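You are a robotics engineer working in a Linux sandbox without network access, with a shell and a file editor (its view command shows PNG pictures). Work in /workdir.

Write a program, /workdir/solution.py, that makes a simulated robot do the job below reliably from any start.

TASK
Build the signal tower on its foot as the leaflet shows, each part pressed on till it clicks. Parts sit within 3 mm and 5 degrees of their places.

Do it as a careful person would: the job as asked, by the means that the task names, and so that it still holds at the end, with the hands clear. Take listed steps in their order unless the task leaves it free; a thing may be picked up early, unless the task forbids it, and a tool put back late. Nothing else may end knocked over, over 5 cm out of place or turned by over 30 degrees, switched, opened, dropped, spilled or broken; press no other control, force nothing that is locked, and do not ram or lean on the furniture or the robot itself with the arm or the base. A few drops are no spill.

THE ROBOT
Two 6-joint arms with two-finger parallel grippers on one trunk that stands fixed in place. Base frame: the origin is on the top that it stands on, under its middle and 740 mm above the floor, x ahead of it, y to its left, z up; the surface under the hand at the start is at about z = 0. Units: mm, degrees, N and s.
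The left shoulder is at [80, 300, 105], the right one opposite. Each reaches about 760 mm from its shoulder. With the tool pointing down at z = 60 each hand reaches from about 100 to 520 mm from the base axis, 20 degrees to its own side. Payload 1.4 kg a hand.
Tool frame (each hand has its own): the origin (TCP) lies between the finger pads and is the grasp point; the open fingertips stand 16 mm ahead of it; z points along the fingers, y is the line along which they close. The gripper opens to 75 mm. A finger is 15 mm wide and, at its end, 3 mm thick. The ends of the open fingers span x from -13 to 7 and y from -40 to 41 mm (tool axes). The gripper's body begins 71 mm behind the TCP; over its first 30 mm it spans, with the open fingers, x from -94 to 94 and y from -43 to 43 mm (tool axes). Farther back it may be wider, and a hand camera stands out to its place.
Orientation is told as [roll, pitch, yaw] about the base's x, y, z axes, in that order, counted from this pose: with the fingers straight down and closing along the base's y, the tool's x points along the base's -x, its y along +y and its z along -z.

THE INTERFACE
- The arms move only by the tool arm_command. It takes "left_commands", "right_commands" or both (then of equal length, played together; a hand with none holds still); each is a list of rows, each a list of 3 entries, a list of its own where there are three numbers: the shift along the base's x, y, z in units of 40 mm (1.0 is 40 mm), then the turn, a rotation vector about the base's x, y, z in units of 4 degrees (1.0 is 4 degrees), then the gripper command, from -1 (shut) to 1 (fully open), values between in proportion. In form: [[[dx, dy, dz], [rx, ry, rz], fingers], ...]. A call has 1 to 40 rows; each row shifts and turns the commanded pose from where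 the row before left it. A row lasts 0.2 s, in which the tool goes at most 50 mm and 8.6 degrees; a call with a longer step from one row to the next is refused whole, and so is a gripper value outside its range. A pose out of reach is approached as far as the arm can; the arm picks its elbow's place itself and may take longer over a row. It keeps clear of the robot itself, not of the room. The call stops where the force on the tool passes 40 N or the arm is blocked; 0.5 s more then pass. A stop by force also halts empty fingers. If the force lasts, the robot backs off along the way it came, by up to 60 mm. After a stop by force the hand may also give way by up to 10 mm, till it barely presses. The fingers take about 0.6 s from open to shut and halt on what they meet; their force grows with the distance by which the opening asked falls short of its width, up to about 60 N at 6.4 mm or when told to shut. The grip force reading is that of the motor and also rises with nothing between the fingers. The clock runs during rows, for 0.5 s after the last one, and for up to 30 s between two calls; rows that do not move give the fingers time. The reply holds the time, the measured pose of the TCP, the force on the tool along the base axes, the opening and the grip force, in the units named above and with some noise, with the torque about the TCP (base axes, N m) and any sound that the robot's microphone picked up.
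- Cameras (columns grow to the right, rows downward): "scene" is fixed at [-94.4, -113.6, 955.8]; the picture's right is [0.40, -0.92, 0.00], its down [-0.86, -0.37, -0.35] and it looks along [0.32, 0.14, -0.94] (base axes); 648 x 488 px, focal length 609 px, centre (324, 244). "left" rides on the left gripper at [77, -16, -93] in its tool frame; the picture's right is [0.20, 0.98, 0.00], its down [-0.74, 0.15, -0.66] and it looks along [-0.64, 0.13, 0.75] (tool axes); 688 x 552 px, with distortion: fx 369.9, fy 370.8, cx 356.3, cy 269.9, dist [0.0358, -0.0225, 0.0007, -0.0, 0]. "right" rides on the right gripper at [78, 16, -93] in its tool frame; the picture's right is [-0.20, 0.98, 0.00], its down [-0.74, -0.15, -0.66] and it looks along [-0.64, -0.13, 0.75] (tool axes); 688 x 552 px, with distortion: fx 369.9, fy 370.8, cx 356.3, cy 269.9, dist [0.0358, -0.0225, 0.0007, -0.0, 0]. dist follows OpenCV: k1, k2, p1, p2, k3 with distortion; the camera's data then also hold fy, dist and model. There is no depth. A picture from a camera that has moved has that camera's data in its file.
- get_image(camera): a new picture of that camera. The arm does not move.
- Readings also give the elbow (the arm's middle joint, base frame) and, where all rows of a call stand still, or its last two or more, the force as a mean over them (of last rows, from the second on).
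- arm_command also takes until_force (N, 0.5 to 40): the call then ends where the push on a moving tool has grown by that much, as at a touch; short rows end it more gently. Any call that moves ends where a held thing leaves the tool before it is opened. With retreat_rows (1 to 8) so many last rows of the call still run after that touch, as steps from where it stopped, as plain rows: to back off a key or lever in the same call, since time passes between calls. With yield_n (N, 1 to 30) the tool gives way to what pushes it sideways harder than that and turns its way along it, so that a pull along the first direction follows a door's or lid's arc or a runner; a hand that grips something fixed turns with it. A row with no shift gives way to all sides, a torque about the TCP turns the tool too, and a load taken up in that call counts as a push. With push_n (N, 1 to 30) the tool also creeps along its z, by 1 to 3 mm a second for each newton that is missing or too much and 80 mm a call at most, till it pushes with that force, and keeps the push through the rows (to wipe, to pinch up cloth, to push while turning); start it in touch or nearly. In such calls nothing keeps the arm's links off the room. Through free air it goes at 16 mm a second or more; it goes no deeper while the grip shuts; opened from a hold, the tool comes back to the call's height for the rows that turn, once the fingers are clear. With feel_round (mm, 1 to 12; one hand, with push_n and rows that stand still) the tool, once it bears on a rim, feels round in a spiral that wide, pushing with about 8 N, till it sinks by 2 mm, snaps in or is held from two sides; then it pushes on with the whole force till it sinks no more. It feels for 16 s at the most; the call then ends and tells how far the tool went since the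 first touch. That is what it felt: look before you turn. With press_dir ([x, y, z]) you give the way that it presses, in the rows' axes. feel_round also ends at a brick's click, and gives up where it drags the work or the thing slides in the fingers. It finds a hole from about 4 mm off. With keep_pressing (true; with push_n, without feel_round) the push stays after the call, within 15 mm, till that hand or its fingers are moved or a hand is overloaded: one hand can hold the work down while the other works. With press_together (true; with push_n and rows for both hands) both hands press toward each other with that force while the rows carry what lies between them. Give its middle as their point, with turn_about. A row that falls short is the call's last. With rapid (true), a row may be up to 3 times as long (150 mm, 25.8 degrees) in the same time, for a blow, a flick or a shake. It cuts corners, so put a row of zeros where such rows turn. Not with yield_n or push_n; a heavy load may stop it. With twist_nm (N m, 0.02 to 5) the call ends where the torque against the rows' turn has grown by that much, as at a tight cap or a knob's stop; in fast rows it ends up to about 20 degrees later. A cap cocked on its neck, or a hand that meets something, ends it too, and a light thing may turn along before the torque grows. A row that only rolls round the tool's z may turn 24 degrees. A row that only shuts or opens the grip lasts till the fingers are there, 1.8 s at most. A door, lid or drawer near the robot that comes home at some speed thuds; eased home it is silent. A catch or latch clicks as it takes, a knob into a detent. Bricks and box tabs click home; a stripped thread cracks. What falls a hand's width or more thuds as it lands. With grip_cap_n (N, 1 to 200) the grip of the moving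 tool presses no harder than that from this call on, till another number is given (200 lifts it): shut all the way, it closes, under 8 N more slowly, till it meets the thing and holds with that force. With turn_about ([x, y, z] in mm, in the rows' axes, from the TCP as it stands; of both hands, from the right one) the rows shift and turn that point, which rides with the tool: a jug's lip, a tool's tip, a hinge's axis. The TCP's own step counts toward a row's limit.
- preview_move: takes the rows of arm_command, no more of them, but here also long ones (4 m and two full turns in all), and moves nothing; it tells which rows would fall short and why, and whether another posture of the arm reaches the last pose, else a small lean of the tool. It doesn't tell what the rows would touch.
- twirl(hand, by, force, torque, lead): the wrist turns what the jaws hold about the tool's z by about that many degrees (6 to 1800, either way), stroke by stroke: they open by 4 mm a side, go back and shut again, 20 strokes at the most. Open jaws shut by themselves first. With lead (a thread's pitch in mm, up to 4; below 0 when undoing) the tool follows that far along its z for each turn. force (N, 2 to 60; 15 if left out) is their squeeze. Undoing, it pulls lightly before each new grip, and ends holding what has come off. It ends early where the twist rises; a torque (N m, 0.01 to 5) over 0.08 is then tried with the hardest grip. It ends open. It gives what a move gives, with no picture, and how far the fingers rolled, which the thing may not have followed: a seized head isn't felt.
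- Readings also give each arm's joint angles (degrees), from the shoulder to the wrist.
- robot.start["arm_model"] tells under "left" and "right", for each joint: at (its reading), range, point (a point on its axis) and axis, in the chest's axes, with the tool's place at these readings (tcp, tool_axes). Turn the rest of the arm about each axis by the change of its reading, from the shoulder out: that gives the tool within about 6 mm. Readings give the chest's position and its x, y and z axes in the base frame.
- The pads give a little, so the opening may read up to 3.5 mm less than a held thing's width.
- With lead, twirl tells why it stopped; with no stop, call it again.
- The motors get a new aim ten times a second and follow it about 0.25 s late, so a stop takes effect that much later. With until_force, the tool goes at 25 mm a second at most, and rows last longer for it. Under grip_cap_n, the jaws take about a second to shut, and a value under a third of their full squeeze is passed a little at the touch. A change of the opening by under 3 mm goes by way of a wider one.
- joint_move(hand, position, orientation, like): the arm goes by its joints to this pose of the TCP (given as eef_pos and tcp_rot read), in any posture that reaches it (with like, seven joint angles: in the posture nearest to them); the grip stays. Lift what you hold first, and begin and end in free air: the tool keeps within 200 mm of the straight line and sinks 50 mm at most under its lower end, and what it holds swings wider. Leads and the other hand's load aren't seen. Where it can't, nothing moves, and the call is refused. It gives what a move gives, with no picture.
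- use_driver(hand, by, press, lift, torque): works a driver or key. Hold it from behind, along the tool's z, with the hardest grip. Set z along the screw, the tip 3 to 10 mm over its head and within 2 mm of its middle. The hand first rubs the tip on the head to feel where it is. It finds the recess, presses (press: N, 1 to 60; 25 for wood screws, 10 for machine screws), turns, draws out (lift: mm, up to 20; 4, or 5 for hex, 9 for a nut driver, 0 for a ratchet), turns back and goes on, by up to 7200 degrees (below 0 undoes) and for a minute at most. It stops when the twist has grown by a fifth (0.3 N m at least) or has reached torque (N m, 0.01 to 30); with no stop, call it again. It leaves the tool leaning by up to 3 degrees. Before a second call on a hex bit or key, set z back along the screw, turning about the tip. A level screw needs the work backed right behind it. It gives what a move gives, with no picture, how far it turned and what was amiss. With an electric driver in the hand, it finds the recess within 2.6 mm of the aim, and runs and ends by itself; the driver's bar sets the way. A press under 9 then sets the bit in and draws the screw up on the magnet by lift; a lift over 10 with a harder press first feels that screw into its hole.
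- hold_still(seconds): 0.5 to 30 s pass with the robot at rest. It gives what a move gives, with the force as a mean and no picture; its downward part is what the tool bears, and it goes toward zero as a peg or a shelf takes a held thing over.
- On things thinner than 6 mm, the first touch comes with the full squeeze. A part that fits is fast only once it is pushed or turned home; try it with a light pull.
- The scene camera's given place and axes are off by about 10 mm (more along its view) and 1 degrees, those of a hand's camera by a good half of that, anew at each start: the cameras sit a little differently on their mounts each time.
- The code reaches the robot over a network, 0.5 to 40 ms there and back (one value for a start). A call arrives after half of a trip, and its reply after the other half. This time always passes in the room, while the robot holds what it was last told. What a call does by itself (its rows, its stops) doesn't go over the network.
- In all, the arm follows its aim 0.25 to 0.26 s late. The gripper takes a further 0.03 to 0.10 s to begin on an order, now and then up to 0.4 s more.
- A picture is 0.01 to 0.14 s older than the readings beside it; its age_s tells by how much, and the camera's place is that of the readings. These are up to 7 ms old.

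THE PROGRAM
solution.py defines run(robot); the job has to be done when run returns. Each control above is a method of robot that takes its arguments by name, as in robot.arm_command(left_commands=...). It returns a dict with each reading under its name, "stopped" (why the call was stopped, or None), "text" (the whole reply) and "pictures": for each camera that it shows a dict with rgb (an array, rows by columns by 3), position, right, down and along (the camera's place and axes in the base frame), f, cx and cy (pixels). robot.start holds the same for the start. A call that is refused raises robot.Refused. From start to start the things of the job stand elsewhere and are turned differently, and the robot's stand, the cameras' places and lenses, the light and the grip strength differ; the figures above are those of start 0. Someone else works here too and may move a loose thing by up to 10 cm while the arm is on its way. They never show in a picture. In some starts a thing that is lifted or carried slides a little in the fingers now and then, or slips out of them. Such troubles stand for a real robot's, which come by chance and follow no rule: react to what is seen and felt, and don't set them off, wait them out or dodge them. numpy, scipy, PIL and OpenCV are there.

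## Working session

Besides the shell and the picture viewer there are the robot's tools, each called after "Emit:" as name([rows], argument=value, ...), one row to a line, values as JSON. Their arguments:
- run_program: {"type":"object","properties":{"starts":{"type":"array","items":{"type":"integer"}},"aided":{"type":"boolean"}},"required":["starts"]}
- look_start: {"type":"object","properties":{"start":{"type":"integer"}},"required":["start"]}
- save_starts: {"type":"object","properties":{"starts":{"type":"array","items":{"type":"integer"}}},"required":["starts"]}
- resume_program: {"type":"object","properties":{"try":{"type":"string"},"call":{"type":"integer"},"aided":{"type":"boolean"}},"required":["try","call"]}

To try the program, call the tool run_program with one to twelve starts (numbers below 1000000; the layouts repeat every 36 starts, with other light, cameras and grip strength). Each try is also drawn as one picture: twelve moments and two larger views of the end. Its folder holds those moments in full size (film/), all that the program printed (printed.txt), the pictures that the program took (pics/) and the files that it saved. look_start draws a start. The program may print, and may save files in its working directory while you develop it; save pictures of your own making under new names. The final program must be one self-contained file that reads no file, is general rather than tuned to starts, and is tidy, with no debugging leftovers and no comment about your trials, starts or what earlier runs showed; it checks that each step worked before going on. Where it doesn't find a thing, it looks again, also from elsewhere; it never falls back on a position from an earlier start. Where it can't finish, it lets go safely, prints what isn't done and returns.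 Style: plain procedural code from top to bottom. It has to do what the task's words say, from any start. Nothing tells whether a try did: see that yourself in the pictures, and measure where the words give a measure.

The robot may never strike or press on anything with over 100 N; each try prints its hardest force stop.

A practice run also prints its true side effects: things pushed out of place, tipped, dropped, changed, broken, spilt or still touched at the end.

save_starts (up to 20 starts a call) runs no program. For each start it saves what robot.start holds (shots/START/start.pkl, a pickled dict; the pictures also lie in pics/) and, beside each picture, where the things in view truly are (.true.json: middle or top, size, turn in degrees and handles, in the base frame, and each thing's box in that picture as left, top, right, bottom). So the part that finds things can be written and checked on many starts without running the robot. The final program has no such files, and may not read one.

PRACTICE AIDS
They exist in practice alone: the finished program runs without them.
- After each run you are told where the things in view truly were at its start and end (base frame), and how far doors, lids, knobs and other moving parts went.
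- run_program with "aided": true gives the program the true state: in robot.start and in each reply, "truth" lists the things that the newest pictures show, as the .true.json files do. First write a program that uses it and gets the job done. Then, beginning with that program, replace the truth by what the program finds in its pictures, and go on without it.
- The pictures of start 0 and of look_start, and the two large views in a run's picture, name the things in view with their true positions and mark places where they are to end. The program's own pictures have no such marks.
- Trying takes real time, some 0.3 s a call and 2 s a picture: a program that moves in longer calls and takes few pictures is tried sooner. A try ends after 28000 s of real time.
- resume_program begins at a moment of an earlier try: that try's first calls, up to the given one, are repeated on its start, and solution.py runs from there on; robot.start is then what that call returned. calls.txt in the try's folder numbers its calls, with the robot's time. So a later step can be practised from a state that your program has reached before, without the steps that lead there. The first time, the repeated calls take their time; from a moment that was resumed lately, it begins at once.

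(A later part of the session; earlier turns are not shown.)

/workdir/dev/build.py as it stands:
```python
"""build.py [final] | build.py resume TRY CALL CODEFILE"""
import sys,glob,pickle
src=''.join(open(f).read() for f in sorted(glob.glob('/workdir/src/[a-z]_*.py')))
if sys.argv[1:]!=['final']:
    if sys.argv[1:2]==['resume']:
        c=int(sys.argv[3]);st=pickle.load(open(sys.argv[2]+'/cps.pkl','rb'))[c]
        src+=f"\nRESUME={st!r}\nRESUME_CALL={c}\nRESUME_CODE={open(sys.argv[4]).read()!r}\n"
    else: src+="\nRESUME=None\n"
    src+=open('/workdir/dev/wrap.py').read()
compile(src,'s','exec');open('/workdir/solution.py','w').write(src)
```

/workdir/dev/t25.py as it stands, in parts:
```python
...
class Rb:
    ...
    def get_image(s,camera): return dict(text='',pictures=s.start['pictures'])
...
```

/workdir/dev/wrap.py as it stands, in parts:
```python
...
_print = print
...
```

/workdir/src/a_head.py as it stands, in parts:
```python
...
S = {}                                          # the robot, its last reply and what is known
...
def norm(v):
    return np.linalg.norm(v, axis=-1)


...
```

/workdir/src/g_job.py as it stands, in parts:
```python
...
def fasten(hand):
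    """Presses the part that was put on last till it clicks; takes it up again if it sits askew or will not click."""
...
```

View /workdir/dev/v.png

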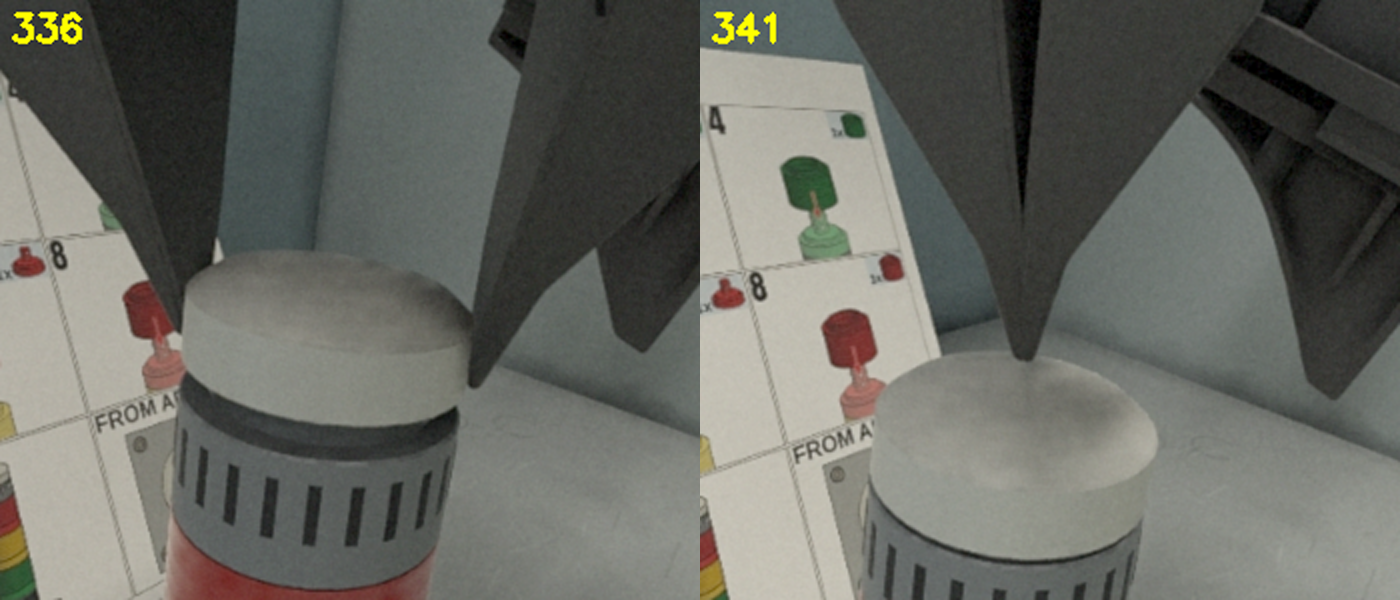

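```bash
cd /workdir && cat > dev/r22.py <<'E'
def T(tag):
    t=S['robot'].r.get_image(camera=S['hand'])
    _print(tag,[(x['name'][:9],x['centre'][2],x['foot_top_z'][0]) for x in t['truth'] if 'tilt' in x and norm(np.array(x['centre'][:2])-S['foot'][:2])<45][-4:], 'snaps',S['snaps'],'pops',S['pops'])
    return t
_print([x for x in T('start')['truth'] if 'top' in x['name']])
S['presses']=5
try: fasten('left')
except RuntimeError as e: _print(e)
T('lifted')
E
python3 dev/build.py resume runs/042_start205 347 dev/r22.py
```

```text
(no output)
```

Emit:
resume_program(try="042_start205", call=347, aided=true)

```text
start 205: the program ran to its end; ended at 413 s after 12 calls; force stops 0; side effects: st lid is still touched; picture: runs/044_start205/film.png
truly, at the start (base frame, mm): black terminal base middle [230.0, 88.0, 15.0], turned 4.0 degrees; green lamp unit middle [193.0, -374.0, 19.0], turned 12.0 degrees; green lens middle [174.0, -210.0, 19.0], turned 14.0 degrees; yellow lamp unit middle [30.0, 104.0, 19.0], turned 64.0 degrees; yellow lens middle [297.0, -279.0, 19.0], turned -82.0 degrees; red lamp unit middle [380.0, -240.0, 19.0], turned 66.0 degrees; red lens middle [334.0, 50.0, 19.0], turned 79.0 degrees; grey buzzer middle [378.0, -407.0, 14.0], turned 70.0 degrees; white top cap middle [372.0, -66.0, 9.0], turned -166.0 degrees; orange finger pin middle [320.0, 305.0, 24.0], turned -90.0 degrees; orange finger pin middle [320.0, 345.0, 24.0], turned -90.0 degrees; orange finger pin middle [320.0, 385.0, 24.0], turned -90.0 degrees; orange finger pin middle [320.0, 425.0, 24.0], turned -90.0 degrees; leaflet middle [537.0, -126.0, 133.0], turned -92.0 degrees; leaflet middle [549.0, 570.0, 133.0], turned -90.0 degrees
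truly, at the end (base frame, mm): black terminal base middle [276.0, -123.0, 61.0], turned -25.0 degrees; green lamp unit middle [277.0, -123.0, 90.0], turned 123.0 degrees; green lens middle [277.0, -124.0, 102.0], turned 25.0 degrees; yellow lamp unit middle [277.0, -124.0, 134.0], turned 108.0 degrees; yellow lens middle [277.0, -125.0, 146.0], turned -33.0 degrees; red lamp unit middle [278.0, -125.0, 178.0], turned 95.0 degrees; red lens middle [278.0, -125.0, 190.0], turned 64.0 degrees; grey buzzer middle [278.0, -126.0, 217.0], turned 129.0 degrees; white top cap middle [278.0, -126.0, 235.0], turned -135.0 degrees; leaflet middle [537.0, -126.0, 133.0], turned -92.0 degrees
start [('red lamp ', 158.0, 139.0), ('red lens', 169.0, 151.0), ('grey buzz', 196.0, 183.0), ('white top', 215.0, 206.0)] snaps 9 pops 1
[{'name': 'white top cap', 'centre': [280.0, -130.0, 215.0], 'size': [50.0, 50.0, 17.0], 'yaw': -135.0, 'tilt': 0, 'foot_top_z': [206.0, 223.0]}]
the white cap did not sit right
lifted [('red lamp ', 178.0, 159.0), ('red lens', 190.0, 171.0), ('grey buzz', 217.0, 203.0), ('white top', 235.0, 226.0)] snaps 9 pops 1
END built 8 snaps 9 pops 1 calls 357 pics 1 real 21 cpu 1
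```

```bash
cd /workdir; wc -l src/*; cat src/a_head.py src/b_arm.py
```

```text
  119 src/a_head.py
  191 src/b_arm.py
  236 src/c_fit.py
  133 src/d_find.py
  100 src/e_move.py
  168 src/f_look.py
  422 src/g_job.py
 1369 total
"""Builds the signal tower on its foot, part by part, and presses each part on till it clicks.

Lengths are in mm and angles in degrees, in the robot's base frame. The scene camera finds
the things roughly; each grasp and each joint is then lined up with the hand's own camera.
"""
import re
from contextlib import suppress

import cv2
import numpy as np
from scipy.sparse.csgraph import dijkstra
from scipy.spatial.distance import cdist
from scipy.spatial.transform import Rotation

# The parts in the leaflet's order.
ORDER = ['black base', 'green lamp', 'green lens', 'yellow lamp', 'yellow lens',
         'red lamp', 'red lens', 'grey buzzer', 'white cap']

# For each kind, about its own axis: how much it adds to the tower, its full height, the height
# at which the fingertips grasp it, its solids (radius, bottom, top) and its edges (radius, height).
KINDS = {
    'foot': dict(rise=26, height=36, solids=[(12.4, 6, 26), (9, 26, 35.2)],
                 rings=[(12.5, 6), (12.3, 25.8), (9, 26), (8.7, 35.2)]),
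    'base': dict(rise=24, height=29, grasp=5, solids=[(24.9, 0, 23.6), (20, 24, 27.8), (18.8, 28, 29)],
                 rings=[(24.9, 0), (24.75, 24), (20, 24), (20.1, 27.8), (18.8, 29), (13.2, 29), (6.6, 29)]),
    'lamp': dict(rise=12, height=38, grasp=2, solids=[(24.9, 0, 11.6), (20.1, 12, 15.8), (18.8, 16, 17), (7.9, 17, 37)],
                 rings=[(25, 0), (24.65, 12), (20.1, 12), (20.2, 15.8), (18.8, 17), (8, 17), (7.9, 37), (6.9, 38)]),
    'lens': dict(rise=32, height=37, grasp=8, solids=[(24.8, 0, 31.8), (20, 32, 35.8), (18.8, 36, 37)],
                 rings=[(25.05, -0.2), (25, 32), (20.1, 32), (20.1, 35.9), (18.8, 37), (15.85, 37)]),
    'buzzer': dict(rise=22, height=27, grasp=4, solids=[(25.1, 0, 21.6), (20, 22, 25.8), (18.8, 26, 27)],
                   rings=[(25, 0), (24.7, 22), (20.1, 22), (20.1, 25.8), (18.8, 27)]),
    'cap': dict(rise=17, height=17, grasp=1.5, solids=[(25.1, 0, 11)], rings=[(25.15, -0.2), (24.95, 11.1)],
                dome=(25, 6.5, 10.5)),
}
RADIUS = 25                                     # of every part
BOARD = (155, 210, 265)                         # a leaflet's slanted face: depth, half width, height
TABLE = ((-110, -560), (540, 560))              # the corners of where things are looked for
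LOW_THINGS = 42                                 # nothing that lies on the table is higher

# The robot: its mast as cylinders (x, y, radius, top), an arm's base as a box (half depth, half width, top),
# an arm as balls (joint, share of the way to the next joint, radius), and about how far a degree
# of each joint moves the hand.
MAST = [(0, 0, 48, 95), (-15, 0, 38, 170), (-70, 0, 50, 330)]
ARM_BASE = (38, 107, 55)
ARM_BALLS = [(1, 0, 40), (1, 0.15, 36), (1, 0.3, 36), (1, 0.45, 36), (1, 0.6, 36), (1, 0.75, 36), (1, 0.9, 52),
             (1, 1, 52), (2, 0.15, 52), (2, 0.35, 36), (2, 0.5, 36), (2, 0.65, 36), (2, 0.8, 36), (2, 1, 46),
             (3, 0.6, 42), (3, 1.2, 42)]
REACH_OF_JOINTS = np.array([6, 6, 5, 4, 3, 1.5])
STIFFNESS_OF_JOINTS = np.array([40, 40, 40, 1, 1, 1])
HANDS = {'left': -1, 'right': 1}                # the side of the tool's y that its camera is on
JOINTS = [0, 1, 3, 4, 5, 6]                     # the readings that belong to moving joints
OPEN = 75                                       # the full opening of the fingers
PAD = np.array([-1, 0, 17.0])                   # the middle of the fingertips, in the tool frame
TIP = np.array([3, 0, 17.0])                    # their edge that is lowest when they lean
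UP = np.array([0, 0, 1.0])
DOWN = np.diag([-1.0, 1, -1])                   # the tool's axes with the fingers straight down

WINDOW = 14                                     # pixels that a shape is shifted each way in a close search
HOVER = 68                                      # the fingertips' height before and after a grasp
TOWER_LEANS = (10, 20, 25, 30, 35)              # how the fingers may lean at the tower
TABLE_LEANS = (-20, -10, 0) + TOWER_LEANS + (40,)
SIDE_LEAN = -53                                 # for a grip round the standing tower
ROOMY, TIGHT = (3, 7, 15), (-3, 3, 7.5)         # least room (mm), least slack of the joints, step of the heading

S = {}                                          # the robot, its last reply and what is known


# ---------------------------------------------------------------- geometry

def unit(v):
    return v / np.maximum(np.linalg.norm(v, axis=-1, keepdims=True), 1e-9)


def norm(v):
    return np.linalg.norm(v, axis=-1)


def turn(vector):
    return Rotation.from_rotvec(np.asarray(vector, float), degrees=True).as_matrix()


def turn_of(matrix):
    return Rotation.from_matrix(matrix).as_rotvec(degrees=True)


def between(a, b):
    """The shortest turn from direction a to direction b."""
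    axis = np.cross(a, b)
    return turn(unit(axis) * np.degrees(np.arctan2(norm(axis), a @ b)))


def attitude(yaw, lean):
    """The tool's axes with the fingers leaning forward from straight down, heading along yaw."""
    return turn(np.multiply.outer(yaw, UP)) @ turn(np.multiply.outer(lean, [0, -1, 0])) @ DOWN


def tilt_of(R):
    return norm(turn_of(between(R[:, 2], UP)))


def kind_of(name):
    return KINDS[name.split()[-1]]


def grasp_height(name, lean):
    """How far above a part's bottom the middle of the leaning fingertips takes it."""
    return kind_of(name)['grasp'] + 5.5 * np.abs(np.sin(np.radians(lean)))


def seat_height(count):
    """Where the next part sits on a tower of so many parts."""
    return sum(kind_of(name)['rise'] for name in ['foot'] + ORDER[:count])


def tower_height(count):
    last = kind_of((['foot'] + ORDER)[count])
    return seat_height(count) - last['rise'] + last['height']


# ---------------------------------------------------------------- the arms' reach and room

def forward(hand, angles):
    """Joint points, joint axes, TCP and tool axes for rows of joint angles."""
    model = S['model'][hand]
    offset, bend = S['error'][hand]
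    R = np.tile(np.eye(3), (len(angles), 1, 1))
    shift = np.array(S['reply']['chest position']) + offset
    points, axes = [], []
    for angle, j in zip(angles.T, JOINTS):
        axis = unit(np.array(model['axis'][j]))
        points.append(R @ model['point'][j] + shift)
        axes.append(R @ axis)
        R = R @ turn(np.outer(angle - model['at'][j], axis))
        shift = points[-1] - R @ model['point'][j]
    tool = R @ np.transpose(model['tool_axes']) @ bend
    return np.stack(points, 1), np.stack(axes, 1), R @ model['tcp'] + shift, tool


def other_hand(hand):
    return 'left' if hand == 'right' else 'right'


def arm_base(hand):
    return np.array(S['model'][hand]['point'][0][:2])


def bearing(hand, p):
    d = np.asarray(p)[..., :2] - arm_base(hand)
    return np.degrees(np.arctan2(d[..., 1], d[..., 0]))


def joint_angles(hand):
    return np.array(S['reply'][hand + '_joint angles'])[JOINTS]


def inverse(hand, p, R):
    """Joint angles for rows of poses, and how far each stays from the joints' limits."""
    angles = np.tile([0, 25, 75, 60, 90, 0.0], (len(p), 1))
    angles[:, 0] = bearing(hand, p) * S['model'][hand]['axis'][0][2]
    for _ in range(16):
        points, axes, p_now, R_now = forward(hand, angles)
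        error = np.c_[p - p_now, 3.5 * turn_of(R @ R_now.transpose(0, 2, 1))]
        J = np.concatenate([np.cross(axes, p_now[:, None] - points) * np.pi / 180, 3.5 * axes], 2)
        step = np.linalg.solve(J @ J.transpose(0, 2, 1) + 0.03 * np.eye(6), J @ error[..., None])[..., 0]
        angles += step / np.maximum(np.abs(step).max(1, keepdims=True) / 25, 1)
    low, high = np.array(S['model'][hand]['range'])[JOINTS].T
    slack = np.minimum(angles - low - [0, 0, 15, 0, 15, 0], high - angles).min(1)
    return angles, np.where(norm(error) < 1, slack, -99)


def hand_balls(hand, gap):
    """Balls (x, y, z, radius) in the tool frame that fill the fingers, the gripper and its camera."""
    balls = [(x, side * (gap + thick) / 2, z, thick / 2)
             for z, far, thick in ((15, -6, 4), (3, -17, 6), (-11, -29, 8), (-22, -38, 12),
                                   (-36, -54, 18), (-52, -72, 25))
             for x in np.linspace(5 - thick / 2, far, 2 - far // 22) for side in (-1, 1)]
    balls += [(x, y, -81, 20) for x in np.linspace(-12, -74, 4) for y in np.linspace(-50, 50, 5)]
    balls += [(-44, 0, z, 36) for z in (-115, -145, -175)]
    side = HANDS[hand]
    return np.array(balls + [(88, 16 * side, -103, 26), (55, 12 * side, -120, 14), (20, 6 * side, -125, 16)])


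def body(hand, angles, gap, load=None):
    """Centres (by rows of joint angles) and radii of the balls that fill an arm, from its shoulder out."""
    points, _, p, R = forward(hand, angles)
    balls = hand_balls(hand, gap) if load is None else np.vstack([hand_balls(hand, gap), load])
    links = [points[:, a] + share * (points[:, a + 1] - points[:, a]) for a, share, _ in ARM_BALLS]
    centres = np.concatenate([np.stack(links, 1), p[:, None] + balls[:, :3] @ R.transpose(0, 2, 1)], 1)
    return centres, np.r_[[radius for _, _, radius in ARM_BALLS], balls[:, 3]]


def to_post(P, x, y, radius, top):
    """The distance of points from an upright cylinder."""
    side, over = np.hypot(P[..., 0] - x, P[..., 1] - y) - radius, P[..., 2] - top
    return np.where((side > 0) & (over > 0), np.hypot(side, over), np.maximum(side, over))


def to_arm_base(P, hand):
    """The distance of points from the box round an arm's base, which the robot keeps its tools out of."""
    beyond = np.abs(P - np.r_[arm_base(hand), 0]) - ARM_BASE
    return norm(np.maximum(beyond, 0)) + np.minimum(beyond.max(-1), 0)


def to_board(P, board):
    """The distance of points from a leaflet and what is behind it."""
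    depth, half, height = BOARD
    Q = (P - [board[0], board[1], 0]) @ turn(board[2] * UP)
    return np.max([Q @ unit(np.array([-height, 0, depth])), np.abs(Q[..., 1]) - half, Q[..., 2] - height], 0)


def clearance(hand, angles, gap, count, other, parts=None, load=None):
    """For rows of joint angles, the least room round the arm, with a tower of count parts standing.

    other holds the other arm's joint angles. Without a list of the parts on the table,
    the whole table counts as covered by low things.
    """
    centres, radii = body(hand, angles, gap, load)
    x, y, _ = S['foot']
    tall = [to_post(centres, *post) for post in MAST + [(x, y, RADIUS, tower_height(count))]]
    tall += [to_board(centres, board) for board in S['boards']]
    tall += [centres[..., 1] - S['right limit'], S['boards'][0][0] + BOARD[0] - centres[..., 0]]
    gaps = [np.min(tall, 0) - 8]
    if parts is None:
        gaps.append(centres[..., 2] - LOW_THINGS)
    else:
        gaps += [to_post(centres, *p[:2], RADIUS, 38) for p in parts] + [centres[..., 2] + 20 * (radii < 14)]
    room = (np.min(gaps, 0) - radii).min(1)
    tool, tool_radii = centres[:, len(ARM_BALLS):], radii[len(ARM_BALLS):]
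    own = [to_post(tool, *arm_base(side), 48, 90) for side in HANDS]
    own += [to_arm_base(tool - S['error'][hand][0], side) + np.maximum(tool_radii - 12, 0) for side in HANDS]
    own += [norm(tool - centres[:, k, None]) - radius for k, radius in enumerate((54, 40, 36, 36, 36, 36))]
    room = np.minimum(room, (np.min(own, 0) - tool_radii).min(1))
    theirs, their_radii = body(other_hand(hand), other[None], OPEN)
    apart = cdist(centres.reshape(-1, 3), theirs[0]) - their_radii
    return np.minimum(room, (apart.min(1).reshape(len(angles), -1) - radii).min(1) - 10)


def stances(hand, place, heights, leans, count, parts, limits, slant=0):
    """For each lean that can put the fingertips at these heights over a place: (comfort, heading).

    With slant, the fingertips also lie ahead of the place by that share of the height.
    """
    least_room, least_slack, step = limits
    swing, lean = (a.ravel() for a in np.meshgrid(np.arange(-135, 136.0, step), leans))
    yaw = bearing(hand, place) + swing
    R = attitude(yaw, lean)
    room, slack = np.full((2, len(R)), 25.0)
    for height in heights:
        tips = place + height * (UP + slant * turn(np.outer(yaw, UP))[:, :, 0])
        angles, limit = inverse(hand, tips - R @ PAD, R)
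        slack = np.minimum(slack, limit)
        if slack.max() <= least_slack:
            return {}
        room = np.minimum(room, clearance(hand, angles, OPEN, count, S['park'][other_hand(hand)], parts))
    comfort = room + np.minimum(room - 6, 0) + slack / 2 - np.abs(swing) / 10 - np.abs(lean - 20) / 4
    for side, spot, bad_yaw, bad_lean in S['failed']:
        if side == hand and norm((spot - place)[:2]) < 60:
            comfort -= 30 * (np.abs(yaw - bad_yaw) < 20) * (np.abs(lean - bad_lean) < 8)
    usable = [k for k in np.argsort(comfort) if room[k] > least_room and slack[k] > least_slack]
    return {lean[k]: (comfort[k], yaw[k]) for k in usable}


def give(hand):
    """How the soft arm yields to a push from below its fingertips: the fingertips' shift, the TCP's, and the turn."""
    points, axes, p, R = (a[0] for a in forward(hand, joint_angles(hand)[None]))
    J = np.cross(axes, p + R @ TIP - points)
    steps = J[:, 2] / STIFFNESS_OF_JOINTS
    steps /= steps @ J[:, 2]
    return steps @ J, steps @ np.cross(axes, p - points), np.degrees(steps @ axes)


def route(hand, goal, lean, load):
    """Joint angles, in short steps, that lead an arm to a goal clear of everything; or None."""
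    other, gap = joint_angles(other_hand(hand)), max(S['reply'][hand + '_finger_gap'], S['grip'][hand])

    def room(angles):
        return clearance(hand, angles, gap, S['built'], other, load=load)

    def steps(a, b):
        return np.linspace(a, b, 2 + int(norm((b - a) * REACH_OF_JOINTS) / 15))

    yaw, far, high = (a.ravel() for a in np.meshgrid(np.arange(-75, 121, 15.0) * HANDS[hand],
                                                     (200, 260, 330, 410), (85, 150, 215, 275)))
    R = attitude(yaw, np.maximum(lean, high / 9 - 5))
    tips = np.c_[arm_base(hand) + far[:, None] * (turn(np.outer(yaw, UP))[:, :2, 0]), high]
    waypoints, slack = inverse(hand, tips - R @ PAD, R)
    ends = np.array([joint_angles(hand), goal])
    room_at_ends, (_, _, p, R) = room(ends), forward(hand, ends)
    ways_out = [(x, y, z) for x, y in ((0, 0), (70, 0), (-70, 0), (0, 70), (0, -70)) for z in (12, 60)]
    exits, exit_slack = inverse(hand, (p[:, None] + ways_out).reshape(-1, 3), R.repeat(len(ways_out), 0))
    for margin in (22, 12, 4):
        nodes = np.vstack([ends, exits[exit_slack > 2], waypoints[(slack > 4) & (room(waypoints) > margin)]])
        cost = cdist(nodes * REACH_OF_JOINTS, nodes * REACH_OF_JOINTS) + 40
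        for _ in range(400):
            length, previous = dijkstra(cost, indices=1, return_predecessors=True)
            if np.isinf(length[0]):
                break
            path, node = [ends[:1]], 0
            while node != 1:
                leg = steps(nodes[node], nodes[previous[node]])
                from_ends = cdist(leg * REACH_OF_JOINTS, ends * REACH_OF_JOINTS)
                if (room(leg) < np.minimum(margin, (room_at_ends - 2 + 0.1 * from_ends).min(1))).any():
                    cost[node, previous[node]] = cost[previous[node], node] = np.inf
                    break
                path, node = path + [leg[1:]], previous[node]
            else:
                return np.vstack(path)
    return None
```

```bash
cd /workdir; cat src/e_move.py src/f_look.py
```

```text
# ---------------------------------------------------------------- moving

def reading(hand):
    """The TCP and the tool's axes as the motors tell them."""
    R = Rotation.from_euler('xyz', S['reply'][hand + '_tcp_rot'], degrees=True).as_matrix() @ DOWN
    return np.array(S['reply'][hand + '_eef_pos']), R


def pose(hand):
    """The TCP and the tool's axes, set right by what the hand's camera saw last."""
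    (p, R), (offset, bend) = reading(hand), S['error'][hand]
    return p + offset, R @ bend


def ask(control, **arguments):
    """Calls a control of the robot, and counts the joints that are heard to click home or to let go."""
    try:
        reply = getattr(S['robot'], control)(**arguments)
    except S['robot'].Refused as refusal:
        raise RuntimeError(f'the robot refused a call: {refusal}') from None
    heard = ' '.join(re.findall(r'heard:(.*)', reply['text']))
    S['snaps'] += heard.count('snap')
    S['pops'] += heard.count('pop')
    if 'pop' in heard:
        S['repaired'] = 0
    return reply


def send(hand, shifts, turns):
    """Plays rows of shifts and turns, and checks that the arm got through with what it holds."""
    grip = 2 * S['grip'][hand] / OPEN - 1
    rows = [[(shift / 40).tolist(), (spin / 4).tolist(), grip] for shift, spin in zip(shifts, turns)]
    S['hand'] = hand
    for first in range(0, len(rows), 40):
        S['reply'] = ask('arm_command', **{hand + '_commands': rows[first:first + 40]})
        if S['held'] and S['held']['hand'] == hand and S['reply'][hand + '_finger_gap'] < 8:
            lost, S['held'] = S['held']['name'], None
            raise RuntimeError(f'the {lost} slipped out of the fingers')
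        if S['reply']['stopped'] or 'out of reach' in S['reply']['text']:
            raise RuntimeError(f"the {hand} arm stopped: {S['reply']['stopped'] or 'out of reach'}")


def nudge(hand, shift, spin=(0, 0, 0), pace=15):
    """Moves the commanded pose in a straight line, by at most pace a row."""
    count = 1 + int(max(norm(shift) / pace, norm(spin) / 4))
    send(hand, [np.divide(shift, count)] * count, [np.divide(spin, count)] * count)


def reach(hand, p, R, within=1.5, pace=15):
    """Goes straight to a pose, and makes up for what the soft joints fall short or overshoot."""
    p_now, R_now = pose(hand)
    nudge(hand, p - p_now, turn_of(R @ R_now.T), pace)
    for _ in range(5):
        miss = p - pose(hand)[0]
        if norm(miss[:2]) < within and abs(miss[2]) < max(within, 1.2):
            break
        if norm(miss) > 15 or S['reply'][hand + '_force'][2] > 12:
            raise RuntimeError(f'something holds the {hand} hand back')
        nudge(hand, 0.7 * miss, pace=1.5)


def fingers(hand, gap):
    S['grip'][hand] = gap
    send(hand, np.zeros((3, 3)), np.zeros((3, 3)))


def go_to_angles(hand, goal, lean):
    held = S['held'] if S['held'] and S['held']['hand'] == hand else None
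    load = None
    if held:
        P = np.vstack([circle(15, z, 15)[:, :3] for z in (10, kind_of(held['name'])['height'] - 10)])
        load = np.c_[P @ held['R'].T + held['p'], np.full(len(P), 10)]
    path = route(hand, goal, lean, load)
    if path is None:
        raise RuntimeError(f'the {hand} arm has no clear way')
    _, _, p, R = forward(hand, path)
    effort = np.maximum(norm(np.diff(p, axis=0)) / 28, norm(turn_of(R[1:] @ R[:-1].transpose(0, 2, 1))) / 6)
    progress = np.r_[0, np.cumsum(effort + 1e-6)]
    times = np.linspace(0, progress[-1], 2 + int(progress[-1]))
    _, _, p, R = forward(hand, np.transpose([np.interp(times, progress, column) for column in path.T]))
    p[0], R[0] = pose(hand)
    send(hand, np.diff(p, axis=0), turn_of(R[1:] @ R[:-1].transpose(0, 2, 1)))


def park(hand):
    if norm((joint_angles(hand) - S['park'][hand]) * REACH_OF_JOINTS) > 30:
        go_to_angles(hand, S['park'][hand], 20)


def travel(hand, p, yaw, lean):
    """Takes the fingertips to a point above the low things, with the other arm out of the way."""
    S['stance'] = hand, p, yaw, lean
    park(other_hand(hand))
    R = attitude(yaw, lean)
    angles, slack = inverse(hand, (p - R @ PAD)[None], R[None])
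    if slack[0] < 0:
        raise RuntimeError(f'the {hand} hand does not reach {p.round()}')
    go_to_angles(hand, angles[0], lean)


# ---------------------------------------------------------------- looking

# Corners of a finger (x, y beyond its pad, z), and its edges that the hand's camera shows:
# (corner, corner, 1 on the camera's side or -1 on the other, number of points).
FINGER = np.array([[4.9, 17.3, -36.1], [4.5, 7.3, -11], [4.2, 2.6, 16.8], [3.3, 0.1, 16.9], [-7.8, 0.6, 18],
                   [-20.7, 0.7, 4], [-43.5, 2.2, -21.2], [-6.6, -0.1, 16.3], [-19, -0.1, 2], [-36.7, 1.1, -17.7]])
FINGER_EDGES = [(0, 1, 1, 14), (1, 2, 1, 12), (2, 3, 1, 3), (3, 7, 1, 4), (7, 8, 1, 10), (8, 9, 1, 10),
                (0, 1, -1, 14), (1, 2, -1, 12), (2, 3, -1, 3), (3, 4, -1, 5), (4, 5, -1, 10), (5, 6, -1, 8)]


def fit_fingers(hand, picture):
    """Fits the outline of the open fingers: the share of it that lies on edges, and the view in the tool frame."""
    view, (p, R) = view_of(picture), reading(hand)
    view.update(p=(view['p'] - p) @ R, R=view['R'] @ R)
    E = []
    for a, b, side, count in FINGER_EDGES:
        side *= HANDS[hand]
        edge = line(FINGER[a], FINGER[b], norm(FINGER[b] - FINGER[a]) / (count + 0.1))
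        edge[:, 1] += S['reply'][hand + '_finger_gap'] / 2
        E.append(edge * [1, side, 1, -side, -1, -side])
    E = np.vstack(E)

    def moved(x):
        return dict(view, p=view['p'] + x[:3] @ view['R'], R=turn(x[3:]) @ view['R'])

    def fitted(x):
        stiffness = 1 / np.array([4, 4, 8, 0.5, 0.5, 0.5]) ** 2
        for span in (6, 4, 3, 2, 2, 1.5):
            uv, normal = edge_pixels(moved(x), E)
            offset, strength = nearest_edges(view, uv, normal, span)
            J = np.transpose([((project(moved(x + d), E[:, :3]) - uv) * normal).sum(1) for d in np.eye(6) / 100]) * 100
            weight = np.clip(strength / 0.15, 0, 1) ** 2 / (1 + (offset / (0.4 * span)) ** 2)
            x = x + np.linalg.solve(J.T @ (J * weight[:, None]) + np.diag(stiffness),
                                    J.T @ (weight * offset) - stiffness * x)
        return np.mean((np.abs(offset) < 1) & (strength > 0.03)), moved(x)

    normal, grey, starts = edge_pixels(view, E)[1], view['image'].mean(2), []
    for depth in range(-24, 25, 3):
        shifts = np.array([(x, y, depth) for x in np.arange(-16, 16.1, 0.8) for y in np.arange(-16, 16.1, 0.8)])
        uv = project(view, E[:, :3] - (shifts @ view['R'])[:, None])
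        scores = np.clip(sample(grey, uv + 3 * normal) - sample(grey, uv - 3 * normal), -0.1, 0.2).mean(1)
        starts.append((scores.max(), np.r_[shifts[scores.argmax()], 0, 0, 0]))
    return max((fitted(x) for _, x in sorted(starts, key=lambda start: -start[0])[:4]), key=lambda fit: fit[0])


def calibrate(hand):
    """Finds where the hand's camera truly sits in the tool frame."""
    fits = []
    while len(fits) < 4 and not any(share > 0.85 for share, _ in fits):
        if fits:
            nudge(hand, (-30, 0, 10), (0, -5, 0))
        fits.append(fit_fingers(hand, ask('get_image', camera=hand)['pictures'][hand]))
    _, view = max(fits, key=lambda fit: fit[0])
    S['mount'][hand] = view['p'], view['R']


def on_hand(view, hand):
    """The view with its camera where the hand now is."""
    (p, R), (place, axes) = pose(hand), S['mount'][hand]
    return dict(view, p=p + R @ place, R=axes @ R.T)


def look(hand):
    return on_hand(view_of(ask('get_image', camera=hand)['pictures'][hand]), hand)


def level(hand, fit, known, axes):
    """Sets the hand's pose right by a fitted upright thing whose place is known along some axes; gives that place."""
    (p, R), (offset, bend) = pose(hand), S['error'][hand]
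    righting = between(fit['R'][:, 2], UP)
    place = p + righting @ (fit['p'] - p)
    shift = (known - place) * axes
    S['error'][hand] = offset + shift, turn(turn_of(bend @ R.T @ righting @ R))
    return place + shift


def note(found):
    """Takes sightings of parts on the table into the map."""
    done = ORDER[:S['built']] + ([S['held']['name']] if S['held'] else [])
    for name, (score, p) in found.items():
        news = name not in S['parts'] and all(norm(q - p) > 35 for q in S['parts'].values())
        if name not in done and norm(p - S['foot']) > 55 and (score > 0.85 or news):
            S['parts'] = {other: q for other, q in S['parts'].items() if norm(q - p) > 35}
            S['parts'][name] = p
            S['right limit'] = min(S['right limit'], p[1] - 150)


def table_only(view, hands):
    """The view without the robot, the leaflets and the tower."""
    view = without_robot(view, hands)
    for board in S['boards']:
        view = masked(view, board_corners(board))
    return masked(view, np.vstack([circle(RADIUS, z, 8)[:, :3] for z in (0, tower_height(S['built']))]) + S['foot'])


def scene_view():
    view = view_of(ask('get_image', camera='scene')['pictures']['scene'])
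    return dict(view, p=view['p'] + S['scene shift'])


def scan_scene():
    """Adds to the map what the scene camera shows, except where a hand has seen better."""
    found = find_parts(table_only(scene_view(), list(HANDS)), *TABLE)
    note({name: (score, p) for name, (score, p) in found.items()
          if not any(name == wrong and norm(p - q) < 30 for wrong, q in S['not there'])})


def scan_below(hand, view):
    p = pose(hand)[0][:2]
    note(find_parts(table_only(view, [hand]), p - 230, p + 230))


def is_part(view, name, fit):
    """Whether a fitted thing has this part's colour, and suits its shape better than any other."""
    kind = name.split()[-1]
    if kind in ('lamp', 'lens') and judge(view, kind, fit['p'], True).get(name, 0) < 0.5:
        return False
    rivals = [locate(view, KINDS[other], fit['p'], np.eye(3), 16, 6) for other in USUAL_EDGES if other != kind]
    return all(rival['score'] < 1.05 * fit['score'] for rival in rivals)


def see_part(hand, view, name, span):
    """Measures a part on the table with the hand's camera, and gives its place."""
    fit = locate(view, kind_of(name), S['parts'][name], np.eye(3), span, 6 if span > 10 else 2)
    if fit['share'] < 0.55 or span > 10 and not is_part(view, name, fit):
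        S['not there'].append((name, S['parts'].pop(name)))
        scan_below(hand, view)
        raise RuntimeError(f'the {name} is not where it was')
    S['parts'][name] = level(hand, fit, np.zeros(3), UP)
    return S['parts'][name]


def without_part(view, name, fit):
    r, low, high = kind_of(name)['solids'][0]
    return masked(view, np.vstack([circle(r + 1, z)[:, :3] for z in (low - 1, high)]) @ fit['R'].T + fit['p'])


def near_or_far(view, name, p, R, span):
    """Fits a part close to where it should be, unless one that has slid or tipped suits the picture clearly better."""
    fit = locate(view, kind_of(name), p, R, span, span / 2)
    if fit['share'] < 0.65:
        far = locate(view, kind_of(name), p, R, 16, 12)
        if far['score'] > 1.12 * fit['score']:
            return far
    return fit


def see_held(hand, view):
    """Measures how the part sits in the fingers; gives the view without it."""
    held, (p, R) = S['held'], pose(hand)
    fit = near_or_far(view, held['name'], p + R @ held['p'], R @ held['R'], 4)
    if fit['share'] < 0.45:
        raise RuntimeError(f"the {held['name']} does not show between the fingers")
    held.update(p=(fit['p'] - p) @ R, R=turn(turn_of(R.T @ fit['R'])))
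    return without_part(view, held['name'], fit)


def see_tower(hand, view, count, span, levels=4):
    """Measures the top of a tower of so many parts, and sets the hand's pose right by it."""
    seat = S['foot'] + seat_height(count) * UP
    fit = locate(view, tower_shape(count, levels), seat, np.eye(3), span, 6 if span > 10 else 1.5)
    if fit['share'] < 0.55 and span < 100:
        return see_tower(hand, view, count, 2.5 * span, levels)
    if fit['share'] < 0.55:
        raise RuntimeError('the top of the tower does not show')
    return level(hand, fit, seat, 1)
```

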